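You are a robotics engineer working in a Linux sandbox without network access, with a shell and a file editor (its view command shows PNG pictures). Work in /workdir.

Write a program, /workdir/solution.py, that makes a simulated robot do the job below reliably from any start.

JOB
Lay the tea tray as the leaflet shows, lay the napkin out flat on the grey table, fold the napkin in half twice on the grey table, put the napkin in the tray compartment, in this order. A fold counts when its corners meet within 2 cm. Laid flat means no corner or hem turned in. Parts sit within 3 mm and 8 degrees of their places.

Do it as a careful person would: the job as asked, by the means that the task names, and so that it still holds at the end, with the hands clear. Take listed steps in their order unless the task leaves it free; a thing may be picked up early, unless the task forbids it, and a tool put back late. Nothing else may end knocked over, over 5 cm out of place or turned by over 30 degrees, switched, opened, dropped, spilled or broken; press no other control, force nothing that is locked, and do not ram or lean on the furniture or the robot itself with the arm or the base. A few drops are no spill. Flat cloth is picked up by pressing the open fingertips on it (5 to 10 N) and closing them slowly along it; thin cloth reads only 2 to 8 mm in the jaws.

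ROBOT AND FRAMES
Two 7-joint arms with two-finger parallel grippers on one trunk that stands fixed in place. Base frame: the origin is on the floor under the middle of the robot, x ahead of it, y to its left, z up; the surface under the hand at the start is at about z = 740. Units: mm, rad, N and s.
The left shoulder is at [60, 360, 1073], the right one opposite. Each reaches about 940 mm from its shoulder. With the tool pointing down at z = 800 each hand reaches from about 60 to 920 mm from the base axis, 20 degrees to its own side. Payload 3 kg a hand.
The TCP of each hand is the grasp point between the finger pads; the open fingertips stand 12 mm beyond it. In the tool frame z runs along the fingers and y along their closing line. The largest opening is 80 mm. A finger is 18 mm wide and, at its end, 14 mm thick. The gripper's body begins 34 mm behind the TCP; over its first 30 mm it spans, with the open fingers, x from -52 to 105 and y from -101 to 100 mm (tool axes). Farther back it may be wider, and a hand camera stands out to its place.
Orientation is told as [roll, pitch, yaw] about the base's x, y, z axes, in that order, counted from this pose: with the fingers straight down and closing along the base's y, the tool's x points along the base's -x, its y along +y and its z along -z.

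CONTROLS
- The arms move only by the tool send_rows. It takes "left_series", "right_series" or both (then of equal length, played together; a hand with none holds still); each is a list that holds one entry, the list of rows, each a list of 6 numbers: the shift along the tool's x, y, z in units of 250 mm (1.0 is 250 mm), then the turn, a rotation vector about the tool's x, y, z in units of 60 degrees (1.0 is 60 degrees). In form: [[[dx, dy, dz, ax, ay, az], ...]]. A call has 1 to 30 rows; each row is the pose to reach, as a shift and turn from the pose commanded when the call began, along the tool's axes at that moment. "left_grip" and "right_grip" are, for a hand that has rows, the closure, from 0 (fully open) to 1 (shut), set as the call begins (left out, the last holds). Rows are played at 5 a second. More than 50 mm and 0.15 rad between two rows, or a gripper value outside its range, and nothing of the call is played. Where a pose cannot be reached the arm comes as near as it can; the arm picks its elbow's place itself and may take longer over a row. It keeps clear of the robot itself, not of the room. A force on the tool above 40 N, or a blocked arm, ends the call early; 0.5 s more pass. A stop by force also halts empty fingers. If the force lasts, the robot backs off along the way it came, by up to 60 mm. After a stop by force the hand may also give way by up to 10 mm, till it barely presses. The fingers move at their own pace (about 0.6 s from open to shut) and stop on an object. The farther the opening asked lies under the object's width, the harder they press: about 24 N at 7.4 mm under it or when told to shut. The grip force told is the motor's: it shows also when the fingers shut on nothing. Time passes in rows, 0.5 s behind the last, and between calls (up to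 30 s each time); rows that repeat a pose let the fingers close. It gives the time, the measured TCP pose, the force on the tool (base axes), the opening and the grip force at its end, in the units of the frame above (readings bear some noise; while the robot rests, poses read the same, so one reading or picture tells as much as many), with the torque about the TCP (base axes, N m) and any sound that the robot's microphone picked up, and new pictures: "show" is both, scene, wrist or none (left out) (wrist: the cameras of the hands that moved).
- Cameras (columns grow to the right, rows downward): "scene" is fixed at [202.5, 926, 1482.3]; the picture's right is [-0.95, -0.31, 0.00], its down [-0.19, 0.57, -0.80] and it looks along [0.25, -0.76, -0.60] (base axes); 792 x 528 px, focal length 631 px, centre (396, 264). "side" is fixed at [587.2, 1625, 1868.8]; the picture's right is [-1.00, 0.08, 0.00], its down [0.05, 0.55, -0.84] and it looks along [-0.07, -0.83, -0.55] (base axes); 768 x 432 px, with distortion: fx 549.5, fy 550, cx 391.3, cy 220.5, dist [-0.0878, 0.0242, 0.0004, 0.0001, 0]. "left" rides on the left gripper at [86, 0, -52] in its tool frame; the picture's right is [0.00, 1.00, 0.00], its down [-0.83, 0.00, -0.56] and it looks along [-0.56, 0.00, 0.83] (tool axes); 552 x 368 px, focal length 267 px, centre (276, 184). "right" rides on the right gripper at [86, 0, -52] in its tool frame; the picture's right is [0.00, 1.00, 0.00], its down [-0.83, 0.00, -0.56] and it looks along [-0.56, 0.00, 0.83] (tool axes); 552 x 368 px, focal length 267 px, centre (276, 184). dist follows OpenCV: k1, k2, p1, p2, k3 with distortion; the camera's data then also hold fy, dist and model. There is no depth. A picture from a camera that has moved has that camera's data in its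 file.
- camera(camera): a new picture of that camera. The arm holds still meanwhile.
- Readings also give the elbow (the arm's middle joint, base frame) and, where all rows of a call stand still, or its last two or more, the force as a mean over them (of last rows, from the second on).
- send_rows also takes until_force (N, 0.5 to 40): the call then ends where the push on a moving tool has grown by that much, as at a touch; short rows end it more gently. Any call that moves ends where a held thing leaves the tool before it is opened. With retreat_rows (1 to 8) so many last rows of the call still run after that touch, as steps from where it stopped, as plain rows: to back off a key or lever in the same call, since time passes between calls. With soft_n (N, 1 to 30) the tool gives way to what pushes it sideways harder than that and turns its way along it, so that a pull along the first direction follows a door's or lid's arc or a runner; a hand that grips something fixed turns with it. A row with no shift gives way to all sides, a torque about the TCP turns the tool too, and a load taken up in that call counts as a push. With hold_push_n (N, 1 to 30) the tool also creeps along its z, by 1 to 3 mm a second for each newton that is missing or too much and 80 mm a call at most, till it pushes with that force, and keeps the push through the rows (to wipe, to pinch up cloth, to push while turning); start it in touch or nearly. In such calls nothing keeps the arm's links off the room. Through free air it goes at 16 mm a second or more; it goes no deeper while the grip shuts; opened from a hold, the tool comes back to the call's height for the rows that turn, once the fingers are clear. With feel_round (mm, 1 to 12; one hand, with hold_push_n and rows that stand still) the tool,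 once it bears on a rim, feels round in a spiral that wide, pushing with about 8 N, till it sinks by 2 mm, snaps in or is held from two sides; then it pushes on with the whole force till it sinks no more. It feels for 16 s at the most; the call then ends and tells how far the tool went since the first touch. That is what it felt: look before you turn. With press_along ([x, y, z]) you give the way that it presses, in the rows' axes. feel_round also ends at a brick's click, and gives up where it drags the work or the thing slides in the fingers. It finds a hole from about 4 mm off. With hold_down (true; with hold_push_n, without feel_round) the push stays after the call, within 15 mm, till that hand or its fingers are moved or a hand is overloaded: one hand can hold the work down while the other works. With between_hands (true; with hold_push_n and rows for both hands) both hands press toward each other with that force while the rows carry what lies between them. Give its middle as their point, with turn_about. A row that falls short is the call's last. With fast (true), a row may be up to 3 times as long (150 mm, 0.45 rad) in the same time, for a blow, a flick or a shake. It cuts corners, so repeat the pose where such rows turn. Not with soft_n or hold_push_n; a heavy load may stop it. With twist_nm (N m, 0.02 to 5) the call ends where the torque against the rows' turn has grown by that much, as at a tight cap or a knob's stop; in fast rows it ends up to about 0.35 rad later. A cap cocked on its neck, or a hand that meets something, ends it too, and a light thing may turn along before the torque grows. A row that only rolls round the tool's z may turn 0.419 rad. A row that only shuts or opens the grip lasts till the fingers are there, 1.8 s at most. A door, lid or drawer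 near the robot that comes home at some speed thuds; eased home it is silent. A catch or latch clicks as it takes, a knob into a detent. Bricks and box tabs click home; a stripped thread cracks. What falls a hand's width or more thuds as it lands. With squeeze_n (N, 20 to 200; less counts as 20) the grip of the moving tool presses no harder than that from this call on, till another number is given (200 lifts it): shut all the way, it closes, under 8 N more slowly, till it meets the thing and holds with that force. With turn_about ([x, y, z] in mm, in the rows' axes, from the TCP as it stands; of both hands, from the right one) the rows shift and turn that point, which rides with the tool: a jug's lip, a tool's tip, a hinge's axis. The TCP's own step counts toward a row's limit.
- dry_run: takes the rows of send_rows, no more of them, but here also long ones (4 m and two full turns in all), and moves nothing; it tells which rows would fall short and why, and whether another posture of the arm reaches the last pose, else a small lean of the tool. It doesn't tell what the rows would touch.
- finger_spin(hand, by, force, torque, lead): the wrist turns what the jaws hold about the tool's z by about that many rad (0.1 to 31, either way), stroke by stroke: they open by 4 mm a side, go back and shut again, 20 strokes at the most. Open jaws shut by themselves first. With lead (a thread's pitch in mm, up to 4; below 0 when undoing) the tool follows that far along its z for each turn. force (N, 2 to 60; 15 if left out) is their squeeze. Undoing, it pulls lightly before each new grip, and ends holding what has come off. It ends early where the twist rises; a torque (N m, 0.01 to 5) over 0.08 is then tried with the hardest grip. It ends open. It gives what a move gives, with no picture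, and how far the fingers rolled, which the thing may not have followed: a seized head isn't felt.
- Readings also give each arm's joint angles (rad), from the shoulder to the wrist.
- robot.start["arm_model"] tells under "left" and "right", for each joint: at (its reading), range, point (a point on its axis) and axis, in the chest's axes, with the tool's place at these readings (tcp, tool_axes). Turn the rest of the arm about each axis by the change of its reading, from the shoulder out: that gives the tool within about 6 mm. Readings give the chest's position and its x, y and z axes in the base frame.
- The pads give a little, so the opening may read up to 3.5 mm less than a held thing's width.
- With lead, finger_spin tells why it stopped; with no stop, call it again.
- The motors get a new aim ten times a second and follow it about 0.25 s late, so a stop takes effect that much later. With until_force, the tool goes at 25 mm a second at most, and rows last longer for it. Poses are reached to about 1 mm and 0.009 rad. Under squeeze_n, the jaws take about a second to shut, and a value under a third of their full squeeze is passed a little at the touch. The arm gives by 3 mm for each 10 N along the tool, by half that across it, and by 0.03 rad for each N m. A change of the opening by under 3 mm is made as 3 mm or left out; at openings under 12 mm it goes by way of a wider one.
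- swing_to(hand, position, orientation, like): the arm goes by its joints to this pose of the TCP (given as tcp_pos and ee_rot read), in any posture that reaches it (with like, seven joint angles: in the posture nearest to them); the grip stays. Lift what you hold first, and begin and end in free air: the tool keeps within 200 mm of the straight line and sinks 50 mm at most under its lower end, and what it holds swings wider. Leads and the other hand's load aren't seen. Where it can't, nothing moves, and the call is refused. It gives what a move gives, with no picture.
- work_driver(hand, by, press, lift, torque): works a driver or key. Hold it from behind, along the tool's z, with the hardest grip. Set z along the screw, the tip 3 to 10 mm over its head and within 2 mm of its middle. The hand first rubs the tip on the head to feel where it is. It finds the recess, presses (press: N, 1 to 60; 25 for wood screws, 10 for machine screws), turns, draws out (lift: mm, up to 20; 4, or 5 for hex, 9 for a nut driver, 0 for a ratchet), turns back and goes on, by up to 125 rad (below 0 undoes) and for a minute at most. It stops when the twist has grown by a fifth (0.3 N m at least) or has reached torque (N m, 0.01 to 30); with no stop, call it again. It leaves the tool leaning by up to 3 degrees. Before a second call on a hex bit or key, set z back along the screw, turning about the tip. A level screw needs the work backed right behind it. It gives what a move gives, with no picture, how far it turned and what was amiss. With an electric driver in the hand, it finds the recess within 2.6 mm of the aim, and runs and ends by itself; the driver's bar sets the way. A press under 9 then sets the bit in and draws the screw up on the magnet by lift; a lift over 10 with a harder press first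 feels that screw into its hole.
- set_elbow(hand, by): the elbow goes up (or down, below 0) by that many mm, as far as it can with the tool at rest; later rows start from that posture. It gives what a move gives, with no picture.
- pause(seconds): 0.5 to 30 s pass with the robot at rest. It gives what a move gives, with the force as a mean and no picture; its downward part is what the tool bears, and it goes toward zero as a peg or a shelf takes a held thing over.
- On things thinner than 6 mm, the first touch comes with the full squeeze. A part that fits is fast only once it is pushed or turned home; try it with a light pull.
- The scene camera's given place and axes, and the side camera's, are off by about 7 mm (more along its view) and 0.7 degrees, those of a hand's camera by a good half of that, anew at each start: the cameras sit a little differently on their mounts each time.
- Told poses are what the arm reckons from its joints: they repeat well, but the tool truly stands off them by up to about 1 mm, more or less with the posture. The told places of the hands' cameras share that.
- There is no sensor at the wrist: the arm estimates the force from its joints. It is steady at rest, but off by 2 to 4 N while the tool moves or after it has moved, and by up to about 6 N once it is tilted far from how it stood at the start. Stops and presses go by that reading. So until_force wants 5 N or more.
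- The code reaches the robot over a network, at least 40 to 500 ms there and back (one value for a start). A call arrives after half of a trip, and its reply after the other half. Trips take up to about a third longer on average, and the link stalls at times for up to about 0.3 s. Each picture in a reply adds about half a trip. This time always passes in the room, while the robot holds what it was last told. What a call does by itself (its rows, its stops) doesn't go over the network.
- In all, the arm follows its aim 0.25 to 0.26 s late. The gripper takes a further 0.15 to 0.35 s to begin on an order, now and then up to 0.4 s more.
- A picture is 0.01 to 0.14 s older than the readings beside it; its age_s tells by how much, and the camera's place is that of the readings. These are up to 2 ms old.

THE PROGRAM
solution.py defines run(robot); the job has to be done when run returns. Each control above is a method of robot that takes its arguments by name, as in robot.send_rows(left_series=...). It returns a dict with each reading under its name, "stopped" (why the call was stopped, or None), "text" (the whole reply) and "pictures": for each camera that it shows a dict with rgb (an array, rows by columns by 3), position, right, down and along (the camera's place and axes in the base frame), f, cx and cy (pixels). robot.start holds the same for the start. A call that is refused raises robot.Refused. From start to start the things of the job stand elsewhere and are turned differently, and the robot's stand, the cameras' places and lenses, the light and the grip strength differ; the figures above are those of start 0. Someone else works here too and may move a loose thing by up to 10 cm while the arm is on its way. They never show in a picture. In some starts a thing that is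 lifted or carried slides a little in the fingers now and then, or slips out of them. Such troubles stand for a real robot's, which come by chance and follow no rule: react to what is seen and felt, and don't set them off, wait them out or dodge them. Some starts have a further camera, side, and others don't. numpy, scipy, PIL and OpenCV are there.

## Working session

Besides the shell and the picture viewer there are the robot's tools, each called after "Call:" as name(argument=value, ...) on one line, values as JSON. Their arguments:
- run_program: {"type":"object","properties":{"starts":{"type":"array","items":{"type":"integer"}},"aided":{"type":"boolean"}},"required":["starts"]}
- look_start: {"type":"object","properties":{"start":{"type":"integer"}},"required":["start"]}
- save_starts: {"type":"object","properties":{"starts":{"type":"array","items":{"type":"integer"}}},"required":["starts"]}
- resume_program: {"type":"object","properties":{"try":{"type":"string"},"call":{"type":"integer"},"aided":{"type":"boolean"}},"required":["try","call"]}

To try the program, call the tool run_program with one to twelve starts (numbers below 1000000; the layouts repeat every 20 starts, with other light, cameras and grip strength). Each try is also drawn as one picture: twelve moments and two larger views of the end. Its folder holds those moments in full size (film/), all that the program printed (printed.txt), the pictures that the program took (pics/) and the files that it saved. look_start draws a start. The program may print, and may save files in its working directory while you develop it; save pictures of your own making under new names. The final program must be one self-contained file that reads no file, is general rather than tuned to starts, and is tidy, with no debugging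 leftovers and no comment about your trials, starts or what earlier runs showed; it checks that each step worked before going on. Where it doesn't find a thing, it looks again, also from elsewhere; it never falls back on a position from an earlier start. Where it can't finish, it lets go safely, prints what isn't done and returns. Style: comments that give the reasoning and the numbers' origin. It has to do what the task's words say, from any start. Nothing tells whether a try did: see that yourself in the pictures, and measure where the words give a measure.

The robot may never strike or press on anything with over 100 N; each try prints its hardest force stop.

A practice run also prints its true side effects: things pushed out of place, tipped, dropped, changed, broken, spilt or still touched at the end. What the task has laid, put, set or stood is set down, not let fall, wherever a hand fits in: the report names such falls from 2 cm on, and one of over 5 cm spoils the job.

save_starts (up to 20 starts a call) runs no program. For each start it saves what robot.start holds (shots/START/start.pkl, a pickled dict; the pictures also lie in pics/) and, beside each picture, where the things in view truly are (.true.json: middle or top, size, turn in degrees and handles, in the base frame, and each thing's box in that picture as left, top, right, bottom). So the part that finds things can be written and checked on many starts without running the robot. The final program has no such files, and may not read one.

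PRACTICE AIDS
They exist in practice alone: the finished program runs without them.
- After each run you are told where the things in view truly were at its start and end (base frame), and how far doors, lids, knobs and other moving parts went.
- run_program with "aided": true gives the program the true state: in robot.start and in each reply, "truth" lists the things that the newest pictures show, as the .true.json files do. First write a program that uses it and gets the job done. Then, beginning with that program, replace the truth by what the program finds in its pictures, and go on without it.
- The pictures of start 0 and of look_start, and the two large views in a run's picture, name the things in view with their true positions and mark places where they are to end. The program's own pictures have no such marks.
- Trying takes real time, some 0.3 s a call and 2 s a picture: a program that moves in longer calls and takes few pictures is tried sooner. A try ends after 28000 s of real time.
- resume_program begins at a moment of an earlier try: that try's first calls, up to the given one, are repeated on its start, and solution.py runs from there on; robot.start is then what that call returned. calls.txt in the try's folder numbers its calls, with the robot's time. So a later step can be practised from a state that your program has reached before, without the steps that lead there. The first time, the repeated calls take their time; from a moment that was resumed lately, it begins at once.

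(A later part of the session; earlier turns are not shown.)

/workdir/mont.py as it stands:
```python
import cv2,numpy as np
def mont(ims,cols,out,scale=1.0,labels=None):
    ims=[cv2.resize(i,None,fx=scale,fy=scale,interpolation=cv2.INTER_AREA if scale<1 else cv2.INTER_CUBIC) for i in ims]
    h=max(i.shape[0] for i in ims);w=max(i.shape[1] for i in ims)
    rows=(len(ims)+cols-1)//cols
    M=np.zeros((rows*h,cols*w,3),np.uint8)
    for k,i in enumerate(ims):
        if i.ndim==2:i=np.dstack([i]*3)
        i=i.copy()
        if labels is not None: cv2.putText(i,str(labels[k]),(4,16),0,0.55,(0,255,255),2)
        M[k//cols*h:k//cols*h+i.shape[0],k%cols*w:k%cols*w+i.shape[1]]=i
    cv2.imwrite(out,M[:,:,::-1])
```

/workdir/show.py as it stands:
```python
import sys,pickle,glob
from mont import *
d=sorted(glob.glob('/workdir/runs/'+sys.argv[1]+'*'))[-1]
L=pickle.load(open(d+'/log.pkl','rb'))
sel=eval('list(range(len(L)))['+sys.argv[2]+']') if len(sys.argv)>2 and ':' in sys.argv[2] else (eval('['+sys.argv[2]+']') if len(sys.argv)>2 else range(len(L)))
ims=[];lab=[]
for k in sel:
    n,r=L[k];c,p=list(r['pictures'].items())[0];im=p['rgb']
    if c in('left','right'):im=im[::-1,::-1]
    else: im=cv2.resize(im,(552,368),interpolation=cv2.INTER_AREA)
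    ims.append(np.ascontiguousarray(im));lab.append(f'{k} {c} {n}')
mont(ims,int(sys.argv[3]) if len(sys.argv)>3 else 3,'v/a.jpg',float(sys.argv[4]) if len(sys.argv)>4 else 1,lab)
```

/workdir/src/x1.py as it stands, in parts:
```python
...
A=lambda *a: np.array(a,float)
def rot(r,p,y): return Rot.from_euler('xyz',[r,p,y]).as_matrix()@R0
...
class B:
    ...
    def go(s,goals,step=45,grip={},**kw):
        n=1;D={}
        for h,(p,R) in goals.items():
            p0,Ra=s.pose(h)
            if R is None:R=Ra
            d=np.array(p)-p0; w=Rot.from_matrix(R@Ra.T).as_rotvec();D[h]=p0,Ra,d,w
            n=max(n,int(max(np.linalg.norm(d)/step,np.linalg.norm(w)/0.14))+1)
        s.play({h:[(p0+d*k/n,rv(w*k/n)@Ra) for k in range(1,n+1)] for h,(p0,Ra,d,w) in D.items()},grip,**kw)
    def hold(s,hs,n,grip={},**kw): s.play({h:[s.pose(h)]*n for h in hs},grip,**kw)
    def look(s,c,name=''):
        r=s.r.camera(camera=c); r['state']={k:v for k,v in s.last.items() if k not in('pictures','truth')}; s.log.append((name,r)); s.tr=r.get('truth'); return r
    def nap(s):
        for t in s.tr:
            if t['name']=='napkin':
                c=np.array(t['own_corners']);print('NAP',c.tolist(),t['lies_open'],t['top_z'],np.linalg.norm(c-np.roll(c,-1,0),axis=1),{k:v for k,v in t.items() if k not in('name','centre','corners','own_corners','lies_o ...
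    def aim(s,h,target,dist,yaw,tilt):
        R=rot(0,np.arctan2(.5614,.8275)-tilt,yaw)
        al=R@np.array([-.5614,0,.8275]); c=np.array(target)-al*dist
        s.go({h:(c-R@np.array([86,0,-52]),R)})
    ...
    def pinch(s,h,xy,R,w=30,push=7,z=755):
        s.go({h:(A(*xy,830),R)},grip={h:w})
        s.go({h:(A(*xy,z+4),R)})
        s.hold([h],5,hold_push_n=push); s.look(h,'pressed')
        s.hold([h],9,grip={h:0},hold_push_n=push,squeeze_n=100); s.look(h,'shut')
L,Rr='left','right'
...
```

View /workdir/v/a.jpg

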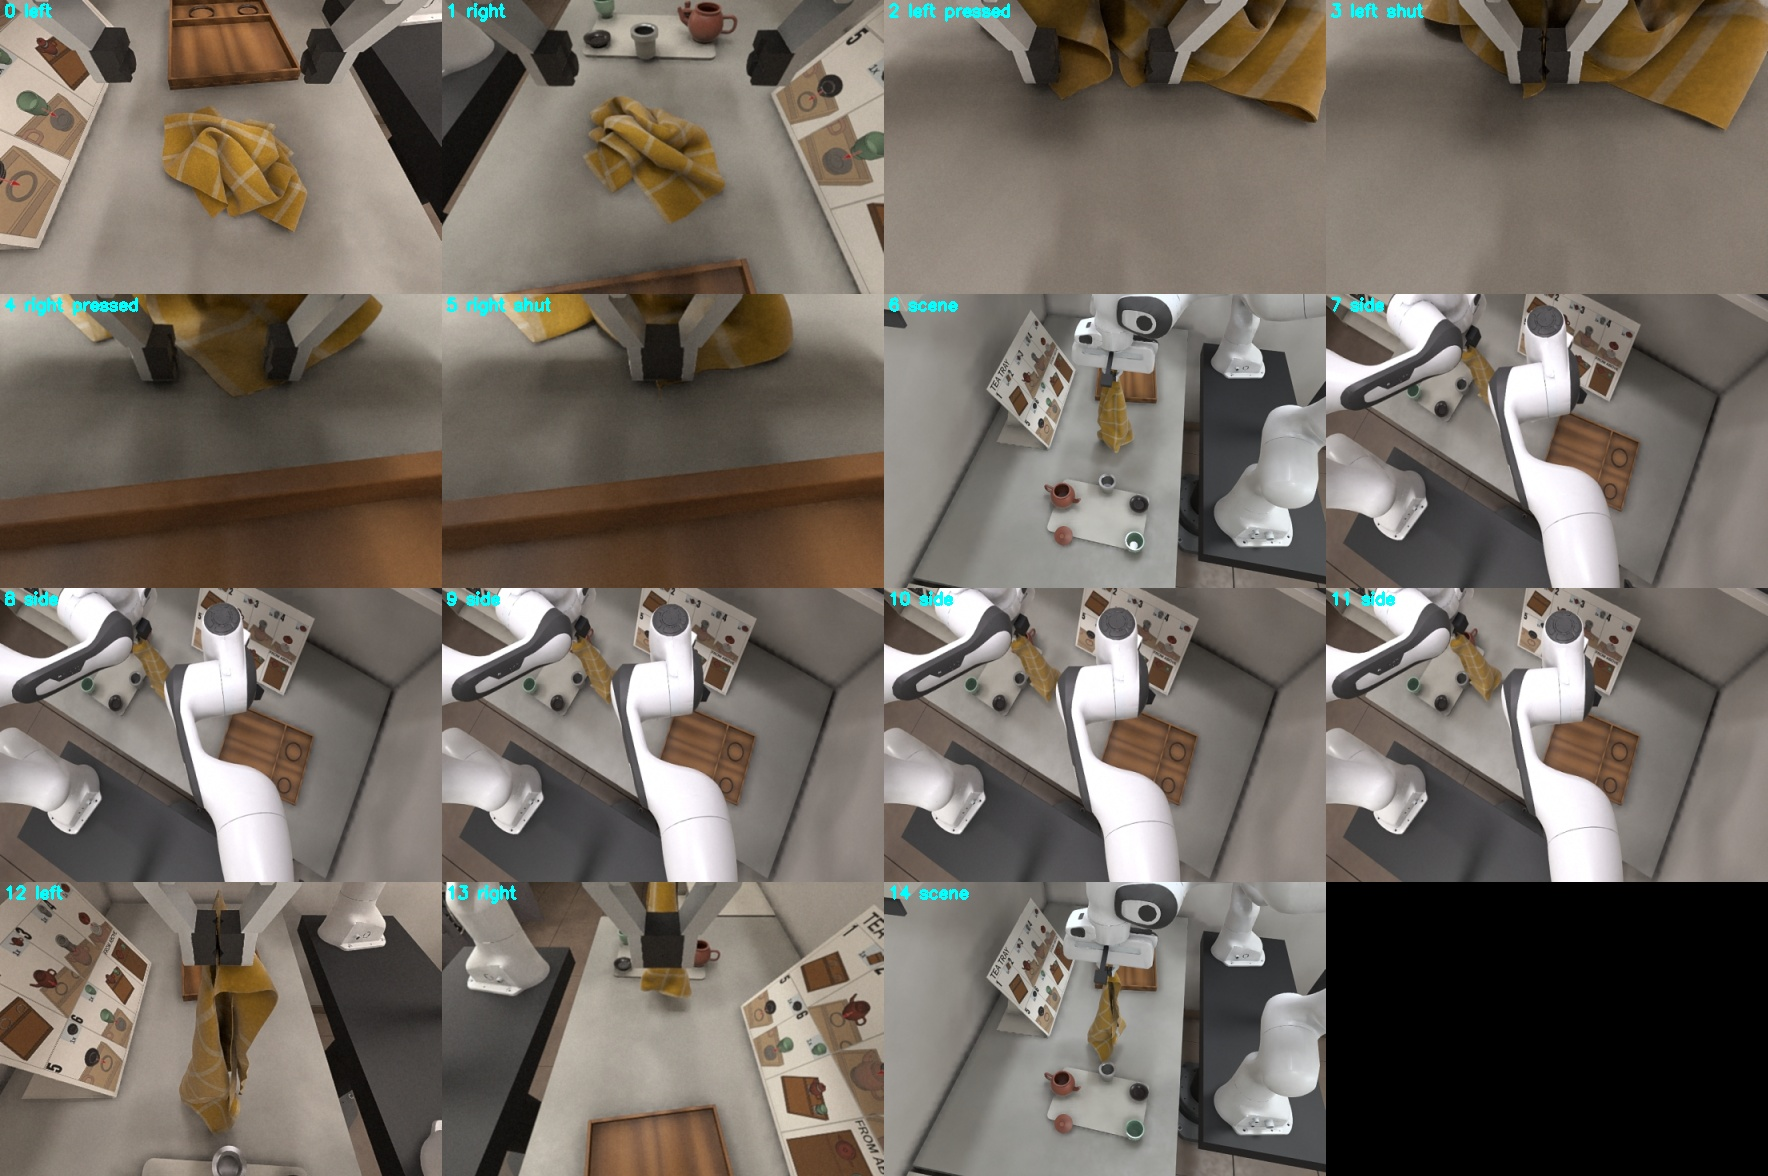

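```bash
cd /workdir; sed -i 's/,squeeze_n=100); s.look/); s.look/' src/x1.py; cat src/x1.py - > solution.py <<'E'
def main(b):
    print(time.ctime())
    c=b.nap()
    m=c[:,:2].mean(0)
    RL,RR=rot(0,0,-np.pi/2),rot(0,0,np.pi/2)
    def g(k):
        d=m-c[k,:2]; return c[k,:2]+d/np.linalg.norm(d)*30
    b.go({L:(A(*g(2),950),RL),Rr:(A(*g(3),950),RR)})
    b.pinch(L,g(2),RL,36); b.pinch(Rr,g(3),RR,36)
    y=m[1]+20
    b.go({L:(A(400,y+110,1080),RL),Rr:(A(400,y-110,1080),RR)},step=40)
    b.look('scene');b.nap()
    for d in (120,125,130,135,140):
        b.go({L:(A(400,y+d,1080),RL),Rr:(A(400,y-d,1080),RR)},step=30)
        if b.last['right_force'][1]-b.last['left_force'][1]>8: break
    b.look(L);b.look('side');b.look('scene');b.nap()
    d-=4
    b.go({L:(A(330,y+d,1040),RL),Rr:(A(330,y-d,1040),RR)},step=30)
    b.go({L:(A(600,y+d,765),RL),Rr:(A(600,y-d,765),RR)},step=30)
    b.look(L);b.look(Rr);b.look('scene');b.nap()
    b.hold([L,Rr],3,grip={L:40,Rr:40})
    b.go({L:(A(600,y+d,900),RL),Rr:(A(600,y-d-100,900),RR)})
    b.look(L);b.look(Rr);b.look('scene');b.nap()
    print(time.ctime())
E
```

```text
(no output)
```

Call:
run_program(starts=[3,2,18], aided=true)

```text
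start 3: the program ran to its end; ended at 41 s after 32 calls; force stops 0; side effects: none; picture: runs/004_start3/film.png
truly, at the start (base frame, mm): tea tray middle [483.0, -212.0, 752.0], turned -173.0 degrees; clay teapot middle [591.0, 406.0, 779.0], turned -15.0 degrees; tea infuser middle [464.0, 343.0, 773.0], turned 162.0 degrees; teapot lid middle [561.0, 522.0, 761.0], turned -18.0 degrees; cup saucer middle [360.0, 383.0, 756.0], turned 175.0 degrees; tea cup middle [359.0, 509.0, 769.0], turned 139.0 degrees; napkin middle [467.0, 115.0, 760.0], its own corners [[383.0, 98.0, 741.0], [424.0, 194.0, 741.0], [499.0, 193.0, 741.0], [505.0, 2.0, 741.0]], 25% lying open; grey table top [585.0, 58.0, 740.0], turned 90.0 degrees; tray compartment top [476.0, -158.0, 748.0], turned -173.0 degrees; leaflet middle [790.0, 18.0, 873.0], turned -89.0 degrees
truly, at the end (base frame, mm): tea tray middle [483.0, -212.0, 752.0], turned -173.0 degrees; clay teapot middle [591.0, 406.0, 779.0], turned -15.0 degrees; tea infuser middle [464.0, 343.0, 773.0], turned 162.0 degrees; teapot lid middle [561.0, 522.0, 761.0], turned -18.0 degrees; cup saucer middle [360.0, 383.0, 756.0], turned 175.0 degrees; tea cup middle [359.0, 509.0, 769.0], turned 139.0 degrees; napkin middle [537.0, 179.0, 746.0], its own corners [[337.0, 104.0, 741.0], [471.0, 280.0, 742.0], [592.0, 238.0, 741.0], [620.0, -7.0, 742.0]], 65% lying open; grey table top [585.0, 58.0, 740.0], turned 90.0 degrees; tray compartment top [476.0, -158.0, 748.0], turned -173.0 degrees; leaflet middle [790.0, 18.0, 873.0], turned -89.0 degrees; white parts board middle [473.0, 427.0, 744.0], turned -93.0 degrees
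0.7, -0.3, 0.9] None 16.5 4.5
r [494.2  29.2 759. ] err [ 1.2 -0.3  0. ] 0.007 w 35.7 F [-1.7, -1.4, 0.3] None 17.5 3.4
r [494.1  29.9 753.4] err [-0.1  0.7 -5.6] 0.002 w 35.7 F [-1.2, -1.9, 6.9] None 19.1 4.5
r [494.   30.  753.5] err [-0.1  0.1  0.1] 0.008 w 1.5 F [-1.0, -2.5, 6.7] None 22.8 13.1
l [ 399.7  253.  1077.5] err [-0.3  1.2 -2.5] 0.005 w 3.4 F [-0.4, 0.2, -0.1] None 26.1 15.5
r [ 401.9   32.3 1077.6] err [ 1.9  0.5 -2.4] 0.007 w 1.5 F [0.4, -0.9, 0.1] None 26.1 15.5
NAP [[348.0, 119.0, 800.0], [416.0, 254.0, 946.0], [420.0, 282.0, 1042.0], [410.0, 6.0, 1067.0]] 0.16 1089.0 [210.2 100.1 277.3 296.5] {}
l [ 399.8  261.2 1079.6] err [-0.2 -0.6 -0.4] 0.009 w 3.4 F [0.0, 0.5, -0.6] None 27.9 5.7
r [ 398.7   22.4 1078.8] err [-1.3  0.6 -1.2] 0.005 w 1.5 F [0.1, 1.0, -0.3] None 27.9 5.7
l [ 400.4  266.7 1079.5] err [ 0.4 -0.1 -0.5] 0.004 w 3.4 F [-2.0, -4.4, 1.5] None 29.0 4.0
r [ 400.6   16.9 1080.4] err [0.6 0.1 0.4] 0.008 w 1.5 F [0.2, 3.1, 0.4] None 29.0 4.0
l [ 400.1  272.2 1080.4] err [0.1 0.4 0.4] 0.006 w 2.3 F [-0.8, -0.8, 1.2] None 30.4 4.4
r [ 400.    11.3 1080.2] err [ 0.  -0.4  0.2] 0.007 w 1.5 F [0.6, 0.8, -0.3] None 30.4 4.4
l [ 400.3  275.8 1080.9] err [ 0.3 -0.9  0.9] 0.01 w 2.3 F [-0.7, -7.5, 0.2] None 31.2 2.9
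r [ 399.3    8.1 1080.1] err [-0.7  1.3  0.1] 0.011 w 1.5 F [0.5, 6.2, -0.5] None 31.2 2.9
NAP [[357.0, 104.0, 809.0], [433.0, 280.0, 933.0], [418.0, 277.0, 1025.0], [412.0, -11.0, 1074.0]] 0.14 1104.0 [228.3  93.3 292.2 294.1] {}
l [ 329.5  273.6 1039.4] err [-0.5  0.9 -0.6] 0.008 w 2.3 F [-1.5, -2.3, 1.0] None 33.0 3.4
r [ 330.7    9.2 1039.5] err [ 0.7 -1.6 -0.5] 0.007 w 1.5 F [0.5, 2.5, 0.9] None 33.0 3.4
l [599.5 272.5 765.6] err [-0.5 -0.2  0.6] 0.003 w 2.3 F [-1.7, 0.0, 1.0] None 36.2 13.2
r [599.1  10.4 766.1] err [-0.9 -0.3  1.1] 0.007 w 1.5 F [0.3, 2.8, -0.1] None 36.2 13.2
NAP [[337.0, 105.0, 741.0], [471.0, 280.0, 742.0], [593.0, 239.0, 741.0], [612.0, -9.0, 759.0]] 0.58 803.0 [220.4 128.7 249.4 298.2] {}
l [600.1 273.1 765.2] err [ 0.6  0.6 -0.4] 0.003 w 40.3 F [0.5, 0.8, -0.5] None 38.5 4.3
r [599.8   9.  765.2] err [ 0.7 -1.4 -0.9] 0.002 w 40.3 F [0.7, -0.1, 0.0] None 38.5 4.3
l [599.7 273.1 900.2] err [-0.3  0.4  0.2] 0.002 w 40.3 F [-1.9, 0.8, 0.0] None 40.1 1.9
r [599.3 -89.7 899.7] err [-0.7 -0.5 -0.3] 0.004 w 40.3 F [-0.6, -0.9, 2.1] None 40.1 1.9
NAP [[337.0, 104.0, 741.0], [471.0, 280.0, 742.0], [592.0, 238.0, 741.0], [620.0, -7.0, 742.0]] 0.65 778.0 [221.2 128.1 246.6 304. ] {}
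Thu Dec 24 01:34:17 2026

start 2: the program ran to its end; ended at 36 s after 33 calls; force stops 0; side effects: none; picture: runs/004_start2/film.png
truly, at the start (base frame, mm): tea tray middle [515.0, -254.0, 752.0], turned 79.0 degrees; clay teapot middle [615.0, 443.0, 779.0], turned 145.0 degrees; tea infuser middle [436.0, 505.0, 773.0], turned -90.0 degrees; teapot lid middle [485.0, 409.0, 763.0], turned -137.0 degrees; cup saucer middle [383.0, 351.0, 756.0], turned -161.0 degrees; tea cup middle [361.0, 426.0, 769.0], turned -144.0 degrees; napkin middle [503.0, 99.0, 762.0], its own corners [[417.0, 90.0, 741.0], [461.0, 169.0, 741.0], [540.0, 165.0, 741.0], [539.0, -22.0, 741.0]], 25% lying open; grey table top [635.0, 58.0, 740.0], turned 90.0 degrees; tray compartment top [569.0, -265.0, 748.0], turned 79.0 degrees; leaflet middle [841.0, 131.0, 873.0], turned -86.0 degrees; white parts board middle [483.0, 425.0, 744.0], turned -76.0 degrees
truly, at the end (base frame, mm): tea tray middle [515.0, -254.0, 752.0], turned 79.0 degrees; clay teapot middle [615.0, 443.0, 779.0], turned 145.0 degrees; tea infuser middle [436.0, 505.0, 773.0], turned -90.0 degrees; teapot lid middle [485.0, 409.0, 763.0], turned -137.0 degrees; cup saucer middle [383.0, 351.0, 756.0], turned -161.0 degrees; tea cup middle [361.0, 426.0, 769.0], turned -144.0 degrees; napkin middle [511.0, 233.0, 753.0], its own corners [[314.0, 212.0, 741.0], [471.0, 310.0, 741.0], [555.0, 260.0, 750.0], [505.0, 205.0, 740.0]], 31% lying open; grey table top [635.0, 58.0, 740.0], turned 90.0 degrees; tray compartment top [569.0, -265.0, 748.0], turned 79.0 degrees; white parts board middle [483.0, 425.0, 744.0], turned -76.0 degrees; leaflet middle [841.0, 131.0, 873.0],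 turned -86.0 degrees
1.1, 7.4] None 15.2 5.4
r [528.4   6.1 753.9] err [0.3 0.9 0.2] 0.01 w 0.0 F [-1.1, -0.1, 7.9] None 18.4 10.9
l [ 400.5  232.2 1077.4] err [ 0.5  1.7 -2.6] 0.007 w 8.4 F [2.2, 0.4, -1.1] None 21.1 14.5
r [ 399.6    9.9 1075.4] err [-0.4 -0.6 -4.6] 0.004 w 0.0 F [0.5, 2.3, -1.7] None 21.1 14.5
NAP [[347.0, 195.0, 789.0], [387.0, 259.0, 896.0], [410.0, 255.0, 1028.0], [494.0, 176.0, 860.0]] 0.1 1095.0 [130.9 134.  203.8 164.4] {}
l [ 399.9  239.5 1080.1] err [-0.1 -1.   0.1] 0.006 w 8.4 F [1.1, -0.9, -1.4] None 22.3 2.2
r [ 399.6    0.8 1081.1] err [-0.4  0.3  1.1] 0.004 w 0.0 F [-1.2, 1.5, -0.7] None 22.3 2.2
l [ 399.8  246.3 1079.8] err [-0.2  0.8 -0.2] 0.003 w 8.4 F [0.4, -0.9, -1.2] None 23.2 2.8
r [ 400.1   -3.9 1079.9] err [ 0.1  0.6 -0.1] 0.006 w 0.0 F [-0.2, 1.0, -0.4] None 23.2 2.8
l [ 400.   250.6 1080.8] err [0.  0.1 0.8] 0.003 w 8.4 F [1.4, -1.8, -0.7] None 24.1 2.9
r [ 400.    -9.5 1079.5] err [ 0.   0.  -0.5] 0.008 w 0.0 F [-0.4, 0.7, -1.1] None 24.1 2.9
l [ 400.6  254.4 1079.5] err [ 0.6 -1.1 -0.5] 0.003 w 8.4 F [0.8, -0.8, -2.0] None 25.0 2.7
r [ 400.   -15.  1080.1] err [ 0.  -0.5  0.1] 0.005 w 0.0 F [-0.8, 0.7, -0.7] None 25.0 2.7
l [ 400.   261.6 1080.2] err [0.  1.1 0.2] 0.01 w 8.4 F [1.4, 1.0, -0.2] None 25.9 2.1
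r [ 399.9  -19.  1079.9] err [-0.1  0.5 -0.1] 0.005 w 0.0 F [-0.3, 0.2, -0.9] None 25.9 2.1
NAP [[344.0, 226.0, 791.0], [385.0, 293.0, 898.0], [411.0, 285.0, 1031.0], [490.0, 202.0, 862.0]] 0.11 1097.0 [132.7 135.8 204.2 164.1] {}
l [ 329.3  255.7 1039.4] err [-0.7 -0.8 -0.6] 0.005 w 8.4 F [0.7, 0.9, -1.0] None 27.9 4.6
r [ 329.9  -16.5 1039.6] err [-0.1 -1.  -0.4] 0.002 w 0.0 F [-0.3, 0.0, -0.2] None 27.9 4.6
l [600.2 256.2 766. ] err [ 0.2 -0.3  1. ] 0.005 w 8.4 F [1.5, -0.2, 1.1] None 31.2 15.3
r [600.7 -15.2 766.4] err [0.7 0.3 1.4] 0.002 w 0.0 F [-0.2, 0.0, 0.0] None 31.2 15.3
NAP [[318.0, 214.0, 754.0], [472.0, 309.0, 741.0], [563.0, 262.0, 752.0], [505.0, 205.0, 740.0]] 0.3 789.0 [181.4 103.   82.2 187.7] {}
l [600.5 256.5 765.7] err [ 0.3  0.3 -0.3] 0.0 w 40.3 F [1.8, -0.3, -0.6] None 33.7 5.1
r [600.5 -15.4 766. ] err [-0.2 -0.2 -0.4] 0.002 w 39.9 F [-0.1, -0.3, -0.3] None 33.7 5.1
l [598.9 255.9 900.1] err [-1.1 -0.6  0.1] 0.005 w 40.3 F [2.6, 1.9, -1.1] None 35.3 3.3
r [ 600.3 -115.4  899.9] err [ 0.3  0.1 -0.1] 0.004 w 39.9 F [0.1, -0.2, -0.3] None 35.3 3.3
NAP [[314.0, 212.0, 741.0], [471.0, 310.0, 741.0], [555.0, 260.0, 750.0], [505.0, 205.0, 740.0]] 0.31 793.0 [185.1  98.2  75.  191.1] {}
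Thu Dec 24 01:33:56 2026

start 18: the program ran to its end; ended at 45 s after 33 calls; force stops 0; side effects: none; picture: runs/004_start18/film.png
truly, at the start (base frame, mm): tea tray middle [530.0, -303.0, 752.0], turned 163.0 degrees; clay teapot middle [626.0, 449.0, 779.0], turned -149.0 degrees; tea infuser middle [468.0, 487.0, 773.0], turned -1.0 degrees; teapot lid middle [492.0, 337.0, 763.0], turned 88.0 degrees; cup saucer middle [415.0, 356.0, 756.0], turned -87.0 degrees; tea cup middle [337.0, 418.0, 763.0], turned -44.0 degrees; napkin middle [519.0, 101.0, 761.0], its own corners [[427.0, 98.0, 741.0], [463.0, 197.0, 741.0], [544.0, 165.0, 741.0], [595.0, -29.0, 741.0]], 28% lying open; grey table top [635.0, 58.0, 740.0], turned 90.0 degrees; tray compartment top [546.0, -250.0, 748.0], turned 163.0 degrees; leaflet middle [842.0, 113.0, 873.0], turned -84.0 degrees; white parts board middle [510.0, 406.0, 744.0], turned -87.0 degrees
truly, at the end (base frame, mm): tea tray middle [530.0, -303.0, 752.0], turned 163.0 degrees; clay teapot middle [626.0, 449.0, 779.0], turned -149.0 degrees; tea infuser middle [468.0, 487.0, 773.0], turned -1.0 degrees; teapot lid middle [492.0, 337.0, 763.0], turned 88.0 degrees; cup saucer middle [415.0, 356.0, 756.0], turned -87.0 degrees; tea cup middle [337.0, 418.0, 763.0], turned -44.0 degrees; napkin middle [504.0, 245.0, 750.0], its own corners [[322.0, 263.0, 741.0], [518.0, 277.0, 743.0], [520.0, 274.0, 748.0], [418.0, 224.0, 740.0]], 30% lying open; grey table top [635.0, 58.0, 740.0], turned 90.0 degrees; white parts board middle [510.0, 406.0, 744.0], turned -87.0 degrees; leaflet middle [842.0, 113.0, 873.0], turned -84.0 degrees
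.7, 4.2] None 18.1 6.0
r [580.2  -3.3 753.4] err [ 0.8  0.3 -0.1] 0.009 w 0.0 F [0.7, 1.2, 6.9] None 25.7 25.0
l [ 402.   239.  1077.9] err [ 2.   1.2 -2.1] 0.005 w 3.0 F [-0.7, -0.1, -2.6] None 29.5 16.9
r [ 400.8   17.7 1077.6] err [ 0.8 -0.1 -2.4] 0.005 w 0.0 F [-0.9, 1.5, -1.9] None 29.5 16.9
NAP [[373.0, 231.0, 779.0], [403.0, 280.0, 956.0], [425.0, 233.0, 953.0], [454.0, 203.0, 809.0]] 0.13 1084.0 [186.1  52.  149.9  90.8] {}
l [ 399.8  247.4 1080.4] err [-0.2 -0.3  0.4] 0.005 w 3.0 F [-0.1, -1.5, -1.2] None 30.6 2.7
r [ 400.3    8.7 1079.4] err [ 0.3  0.9 -0.6] 0.005 w 0.0 F [-0.5, 2.2, 0.3] None 30.6 2.7
l [ 399.8  252.7 1079.2] err [-0.2 -0.1 -0.8] 0.007 w 3.0 F [0.6, -0.7, -0.9] None 32.3 4.8
r [ 400.4    2.9 1080.5] err [0.4 0.1 0.5] 0.004 w 0.0 F [0.0, 1.6, 0.3] None 32.3 4.8
l [ 399.6  257.8 1080.6] err [-0.4  0.1  0.6] 0.005 w 3.0 F [-0.1, -0.3, -0.9] None 33.2 2.8
r [ 399.3   -3.  1080.3] err [-0.7 -0.7  0.3] 0.004 w 0.0 F [-0.3, 1.3, 1.7] None 33.2 2.8
l [ 399.8  263.2 1079.6] err [-0.2  0.4 -0.4] 0.005 w 3.0 F [0.1, -2.0, -1.5] None 34.1 2.8
r [ 400.1   -6.6 1079.2] err [ 0.1  0.7 -0.8] 0.006 w 0.0 F [0.1, 1.1, 2.1] None 34.1 2.8
l [ 400.2  267.5 1080.4] err [ 0.2 -0.2  0.4] 0.009 w 3.0 F [-0.2, -0.1, -1.2] None 35.0 2.1
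r [ 400.   -12.8 1080.7] err [ 0.  -0.6  0.7] 0.004 w 0.0 F [0.8, 0.9, 1.4] None 35.0 2.1
NAP [[380.0, 260.0, 780.0], [402.0, 305.0, 958.0], [423.0, 262.0, 956.0], [457.0, 227.0, 812.0]] 0.13 1086.0 [184.9  47.9 152.   89.7] {}
l [ 329.9  263.5 1039.6] err [-0.1 -0.2 -0.4] 0.003 w 3.0 F [-0.3, 0.0, -0.6] None 37.3 4.9
r [ 329.9   -8.4 1040.3] err [-0.1 -0.2  0.3] 0.005 w 0.0 F [-0.1, 1.1, 1.7] None 37.3 4.9
l [599.8 262.9 765.1] err [-0.2 -0.9  0.1] 0.004 w 3.0 F [-0.6, 0.5, 0.6] None 40.6 17.6
r [599.2  -8.2 764. ] err [-0.8  0.1 -1. ] 0.005 w 0.0 F [0.5, 0.7, 1.6] None 40.6 17.6
NAP [[323.0, 263.0, 741.0], [520.0, 276.0, 744.0], [529.0, 278.0, 753.0], [418.0, 224.0, 741.0]] 0.3 776.0 [197.5  12.9 124.  102.7] {}
l [600.  263.1 765. ] err [ 0.2  0.2 -0.1] 0.0 w 40.1 F [-0.4, 0.8, 0.0] None 43.1 4.7
r [599.1  -8.6 763.7] err [-0.1 -0.4 -0.3] 0.003 w 40.1 F [0.7, 0.5, 1.5] None 43.1 4.7
l [599.8 264.  899.4] err [-0.2  0.2 -0.6] 0.005 w 40.1 F [-0.5, 0.5, -0.2] None 44.6 3.6
r [ 600.4 -108.   898.8] err [ 0.4  0.2 -1.2] 0.003 w 40.1 F [0.9, 1.3, -1.2] None 44.6 3.6
NAP [[322.0, 263.0, 741.0], [518.0, 277.0, 743.0], [520.0, 274.0, 748.0], [418.0, 224.0, 740.0]] 0.3 780.0 [196.5   6.2 113.9 103.6] {}
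Thu Dec 24 01:34:21 2026
```

```bash
cd /workdir; ls runs; grep -h Dec runs/00[456]*/printed.txt; python3 show.py 004 0: 4 0.8
```

```text
002_start0
003_start3
004_start18
004_start2
004_start3
Thu Dec 24 01:31:53 2026
Thu Dec 24 01:34:21 2026
Thu Dec 24 01:31:55 2026
Thu Dec 24 01:33:56 2026
Thu Dec 24 01:31:57 2026
Thu Dec 24 01:34:17 2026
```

View /workdir/v/a.jpg

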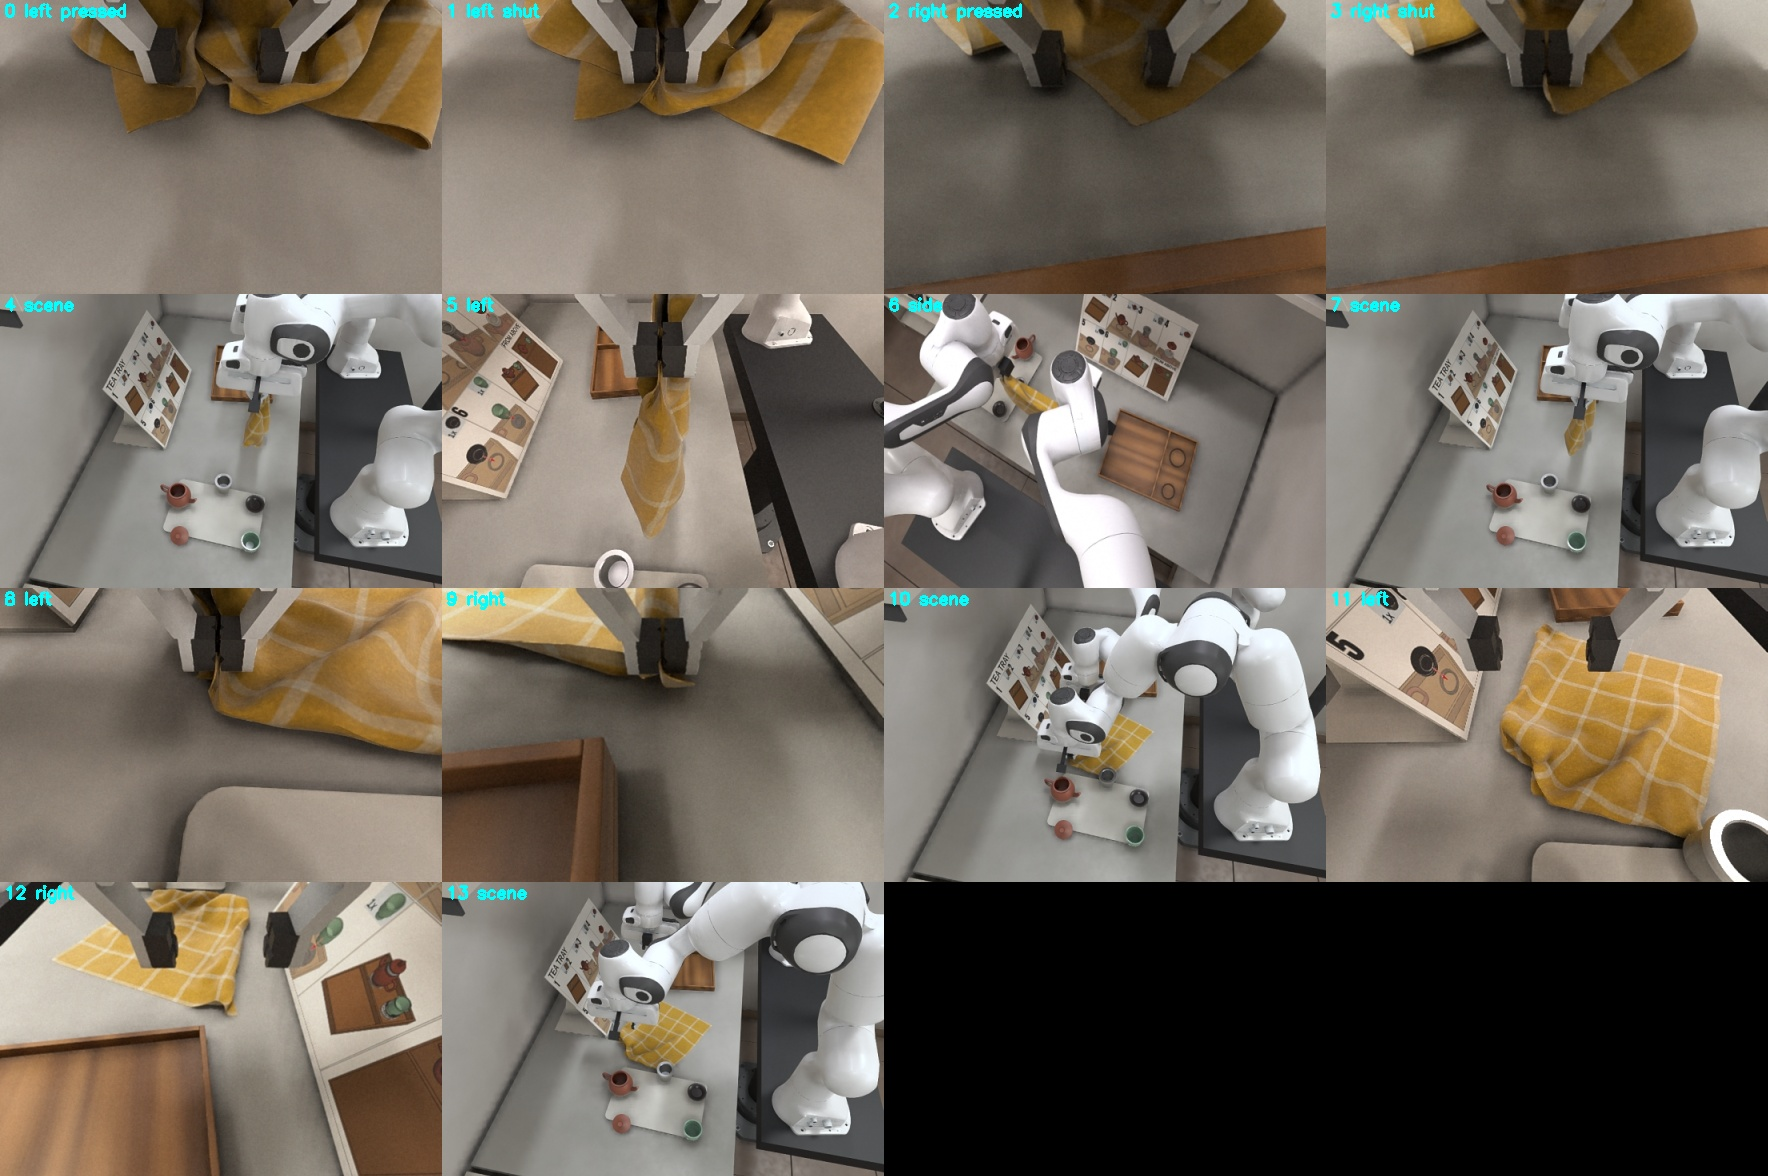

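```bash
cd /workdir; python3 show.py 004_start2 0:4 4 0.8; cp v/a.jpg v/b.jpg;python3 show.py 004_start18 0:4 4 0.8; python3 -c "
import cv2,numpy as np
cv2.imwrite('v/a.jpg',np.vstack([cv2.imread('v/b.jpg'),cv2.imread('v/a.jpg')]))"; sed -n 5,12p runs/004_start18/printed.txt; sed -n 5,12p runs/004_start2/printed.txt; python3 -c "
import pickle
L=pickle.load(open('runs/004_start18/log.pkl','rb'))
print(L[3][1]['state']['text'])"
```

```text
l [528.2 140.  830.1] err [0.4 0.2 0.1] 0.008 w 35.9 F [0.0, 0.9, -0.2] None 4.8 1.5
l [526.6 140.  759.6] err [-1.2  0.2  0.6] 0.006 w 35.9 F [-1.7, 1.1, 1.6] None 5.9 2.6
l [526.8 139.7 754.8] err [ 0.2 -0.3 -4.8] 0.002 w 35.9 F [-1.0, -0.1, 4.8] None 7.6 5.6
l [528.2 139.5 754.2] err [ 1.4 -0.2 -0.6] 0.004 w 3.0 F [-2.3, 0.3, 7.2] None 13.2 14.1
r [578.9  -3.3 830. ] err [0.1 0.5 0. ] 0.0 w 36.5 F [0.8, -1.0, 1.9] None 15.2 4.2
r [579.8  -3.1 759.4] err [1.  0.7 0.4] 0.0 w 36.5 F [0.0, 1.8, 2.1] None 16.4 3.2
r [579.4  -3.6 753.5] err [-0.4 -0.5 -5.9] 0.0 w 36.5 F [0.0, 0.7, 4.2] None 18.1 6.0
r [580.2  -3.3 753.4] err [ 0.8  0.3 -0.1] 0.009 w 0.0 F [0.7, 1.2, 6.9] None 25.7 25.0
l [520.5 140.5 830.4] err [-0.9 -0.9  0.4] 0.005 w 35.7 F [0.0, 0.2, 0.6] None 5.0 0.9
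l [521.  141.2 759.3] err [-0.4 -0.2  0.3] 0.009 w 35.7 F [2.0, 0.5, 0.9] None 6.1 3.2
l [521.5 141.4 754.6] err [ 0.5  0.2 -4.7] 0.005 w 35.7 F [0.5, 1.8, 7.7] None 7.8 6.7
l [521.7 141.5 754.9] err [0.2 0.1 0.3] 0.007 w 8.7 F [0.5, 0.8, 7.5] None 10.9 7.6
r [528.3   6.4 829.9] err [ 0.6  0.6 -0.1] 0.002 w 35.7 F [0.1, 0.4, 0.1] None 12.4 4.2
r [527.7   4.8 759.3] err [-0.  -1.   0.3] 0.002 w 35.7 F [0.0, 0.2, 0.0] None 13.5 4.0
r [528.1   5.2 753.7] err [ 0.4  0.4 -5.6] 0.009 w 35.7 F [-0.7, -1.1, 7.4] None 15.2 5.4
r [528.4   6.1 753.9] err [0.3 0.9 0.2] 0.01 w 0.0 F [-1.1, -0.1, 7.9] None 18.4 10.9
clock: 25.7
left_tcp_pos: [527.9, 139.5, 754.2]
left_ee_rot: [0.003, 0.002, -1.571]
left_force: [-1.5, -0.6, 6.8]
left_mean force: [-1.44, -0.57, 6.83]
left_torque: [0.07, -0.26, 0.04]
left_width: 3.0
left_grip_force: 16.5
left_joint angles: [0.244, 0.55, 0.159, 2.285, -0.272, 0.323, -0.932]
left_elbow: [284.0, 291.0, 1300.0]
right_tcp_pos: [580.2, -3.3, 753.4]
right_ee_rot: [-0.007, -0.005, 1.57]
right_force: [0.7, 1.2, 6.9]
right_mean force: [0.77, 1.3, 6.93]
right_torque: [-0.08, 0.11, -0.03]
right_width: 0.0
right_grip_force: 3.6
right_joint angles: [0.398, 0.763, 0.201, 1.857, -0.269, 0.539, -0.796]
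right_elbow: [308.7, -237.9, 1246.0]
right joints allow a turn about the tool's z of: [2.443, -3.316]
chest position: [-0.1, 0.0, 1073.0]
chest axes: [[1.0, 0.0, 0.0002], [0.0, 1.0, 0.0], [-0.0002, 0.0, 1.0]]
```

View /workdir/v/a.jpg

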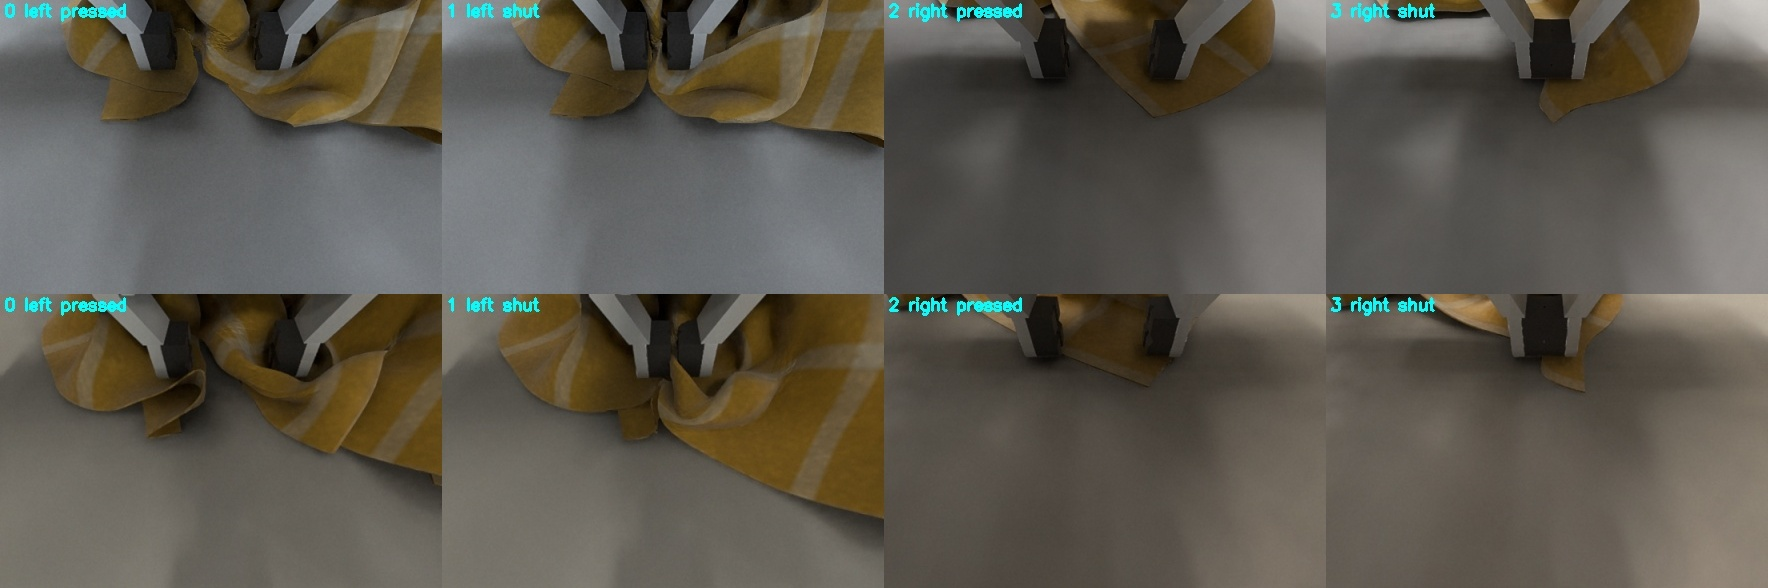

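```bash
cd /workdir; cat >> src/x1.py <<'E'
_out=open('out.txt','w')
def print(*a):
    _out.write(' '.join(str(x) for x in a)+'\n'); _out.flush()
E
cat src/x1.py - > solution.py <<'E'
def main(b):
    b.look('scene'); c=b.nap()
    u=(c[3]-c[0])[:2];u/=np.linalg.norm(u); v=A(-u[1],u[0])
    b.go({Rr:(A(500,-250,1000),None)})
    R=rot(0,0,np.arctan2(u[1],u[0]))  # closing along v
    h=L
    for (a,d,w,push,kw) in [(40,55,20,7,{}),(40,55,30,7,{}),(40,55,45,7,{}),(12,50,30,7,{}),(12,35,30,7,{}),(12,28,30,7,{})]:
        b.go({h:(A(*(c[0,:2]+u*a+v*d),850),R)},grip={h:w}); b.look(h,'above'); c=b.nap()
        xy=c[0,:2]+u*a+v*d
        b.go({h:(A(*xy,757),R)})
        b.hold([h],4,hold_push_n=push); b.look(h,f'{a} {d} {w}')
        b.hold([h],2,grip={h:0},hold_push_n=push); b.look(h,f'shut {b.last[h+"_width"]}'); print('RES',a,d,w,b.last[h+'_width'],b.last[h+'_grip_force']); b.nap()
        b.go({h:(A(*xy,775),R)},step=15); b.look(h,f'up {b.last[h+"_width"]}'); b.nap()
        b.go({h:(A(*xy,757),R)},step=15)
        b.hold([h],1,grip={h:w})
    b.go({h:(A(*xy,850),R)}); b.look(h,'above'); c=b.nap()
E
```

```text
(no output)
```

Call:
resume_program(try="004_start3", call=29, aided=true)

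```text
start 3: the program ran to its end; ended at 129 s after 70 calls; force stops 0; side effects: none; picture: runs/005_start3/film.png
truly, at the start (base frame, mm): tea tray middle [483.0, -212.0, 752.0], turned -173.0 degrees; clay teapot middle [591.0, 406.0, 779.0], turned -15.0 degrees; tea infuser middle [464.0, 343.0, 773.0], turned 162.0 degrees; teapot lid middle [561.0, 522.0, 761.0], turned -18.0 degrees; cup saucer middle [360.0, 383.0, 756.0], turned 175.0 degrees; tea cup middle [359.0, 509.0, 769.0], turned 139.0 degrees; napkin middle [467.0, 115.0, 760.0], its own corners [[383.0, 98.0, 741.0], [424.0, 194.0, 741.0], [499.0, 193.0, 741.0], [505.0, 2.0, 741.0]], 25% lying open; grey table top [585.0, 58.0, 740.0], turned 90.0 degrees; tray compartment top [476.0, -158.0, 748.0], turned -173.0 degrees; leaflet middle [790.0, 18.0, 873.0], turned -89.0 degrees
truly, at the end (base frame, mm): tea tray middle [483.0, -212.0, 752.0], turned -173.0 degrees; clay teapot middle [591.0, 406.0, 779.0], turned -15.0 degrees; tea infuser middle [464.0, 343.0, 773.0], turned 162.0 degrees; teapot lid middle [561.0, 522.0, 761.0], turned -18.0 degrees; cup saucer middle [360.0, 383.0, 756.0], turned 175.0 degrees; tea cup middle [359.0, 509.0, 769.0], turned 139.0 degrees; napkin middle [518.0, 172.0, 746.0], its own corners [[332.0, 102.0, 741.0], [438.0, 261.0, 742.0], [573.0, 233.0, 741.0], [621.0, -5.0, 743.0]], 64% lying open; grey table top [585.0, 58.0, 740.0], turned 90.0 degrees; tray compartment top [476.0, -158.0, 748.0], turned -173.0 degrees; white parts board middle [473.0, 427.0, 744.0], turned -93.0 degrees; leaflet middle [790.0, 18.0, 873.0], turned -89.0 degrees
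```

```bash
cd /workdir; python3 show.py 005 1: 4 0.8; grep -B1 RES runs/005*/out.txt;  grep NAP runs/005*/out.txt | cut -c1-28 | tr '\n' ' '
```

```text
l [394.9 140.2 753.3] err [ 0.4 -0.9 -0.1] 0.007 w 1.5 F [-2.2, 2.0, 7.3] None 53.3 15.8
RES 40 55 20 1.5 0.2
--
l [395.7 134.2 753.4] err [1.  0.2 0. ] 0.006 w 1.9 F [-0.6, 3.0, 7.7] None 67.6 20.1
RES 40 55 30 1.9 7.5
--
l [393.3 142.2 753.6] err [ 0.1 -0.5  0.1] 0.003 w 2.3 F [-2.0, 1.0, 11.3] None 81.4 22.2
RES 40 55 45 2.3 8.8
--
l [364.7 158.4 753.5] err [ 0.  -0.2 -0.1] 0.005 w 2.7 F [-1.9, 1.5, 10.7] None 95.9 17.6
RES 12 50 30 2.7 15.9
--
l [359.2 139.5 753.7] err [ 0.5 -0.5 -0.5] 0.005 w 2.3 F [0.8, 0.8, 6.7] None 109.7 15.7
RES 12 35 30 2.3 13.5
--
l [352.6 130.1 753.5] err [ 0.3 -0.9 -0.2] 0.004 w 2.3 F [-1.1, 0.0, 4.7] None 123.2 16.2
RES 12 28 30 2.3 12.4
NAP [[337.0, 104.0, 741.0],  NAP [[337.0, 104.0, 741.0],  NAP [[340.0, 103.0, 741.0],  NAP [[338.0, 98.0, 741.0], [ NAP [[338.0, 98.0, 741.0], [ NAP [[342.0, 120.0, 743.0],  NAP [[339.0, 125.0, 756.0],  NAP [[336.0, 106.0, 741.0],  NAP [[344.0, 125.0, 741.0],  NAP [[341.0, 139.0, 744.0],  NAP [[335.0, 116.0, 741.0],  NAP [[340.0, 129.0, 741.0],  NAP [[339.0, 138.0, 741.0],  NAP [[335.0, 112.0, 741.0],  NAP [[339.0, 118.0, 740.0],  NAP [[339.0, 132.0, 741.0],  NAP [[331.0, 109.0, 741.0],  NAP [[336.0, 117.0, 740.0],  NAP [[339.0, 123.0, 741.0],  NAP [[332.0, 102.0, 741.0],  
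```

View /workdir/v/a.jpg

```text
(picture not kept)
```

```bash
cd /workdir
cat >> src/x1.py <<'E'
def pinch2(b,G,w,push=7):
    b.go({h:(A(*p[:2],830),R) for h,(p,R) in G.items()},grip={h:w for h in G})
    b.go({h:(A(*p[:2],758),R) for h,(p,R) in G.items()})
    b.hold(list(G),4,hold_push_n=push)
    for h in G: b.look(h,'pressed')
    b.hold(list(G),2,grip={h:0 for h in G},hold_push_n=push)
    for h in G: b.look(h,f'shut {b.last[h+"_width"]}')
def unit(v): return v/np.linalg.norm(v)
D=np.pi/180
E
cat src/x1.py - > solution.py <<'E'
def main(b):
    b.look('scene'); c=b.nap()
    u=unit((c[3]-c[0])[:2]); v=A(-u[1],u[0]); a=np.arctan2(u[1],u[0])
    G={L:(c[0,:2]+unit(u+v)*28,rot(0,0,a+45*D-90*D)),Rr:(c[3,:2]+unit(v-u)*28,rot(0,0,a+135*D-90*D))}
    b.go({h:(A(*p,920),R) for h,(p,R) in G.items()})
    pinch2(b,G,36)
    RL,RR=rot(0,0,-135*D),rot(0,0,-45*D); y=110
    b.go({L:(A(520,y+120,1080),RL),Rr:(A(520,y-120,1080),RR)},step=40)
    for d in (125,128,131,134,137,140):
        b.go({L:(A(650,y+d,1060),RL),Rr:(A(650,y-d,1060),RR)},step=30)
        if b.last['right_force'][1]-b.last['left_force'][1]>6: break
    b.look('scene');b.nap()
    d-=2
    b.go({L:(A(600,y+d,1020),RL),Rr:(A(600,y-d,1020),RR)},step=30)
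    b.go({L:(A(330,y+d,770),RL),Rr:(A(330,y-d,770),RR)},step=30)
    b.go({L:(A(300,y+d,758),RL),Rr:(A(300,y-d,758),RR)},step=30)
    b.look(L);b.look(Rr);b.look('scene');b.nap()
    b.hold([L,Rr],4,hold_push_n=5)
    b.hold([L,Rr],3,grip={L:36,Rr:36})
    b.look(L);b.look(Rr);b.nap()
    b.go({L:(A(300,y+d,950),RL),Rr:(A(300,y-d-100,950),RR)})
    b.aim(L,[450,y,740],350,0,0)
    b.look(L);b.nap()
E
```

```text
(no output)
```

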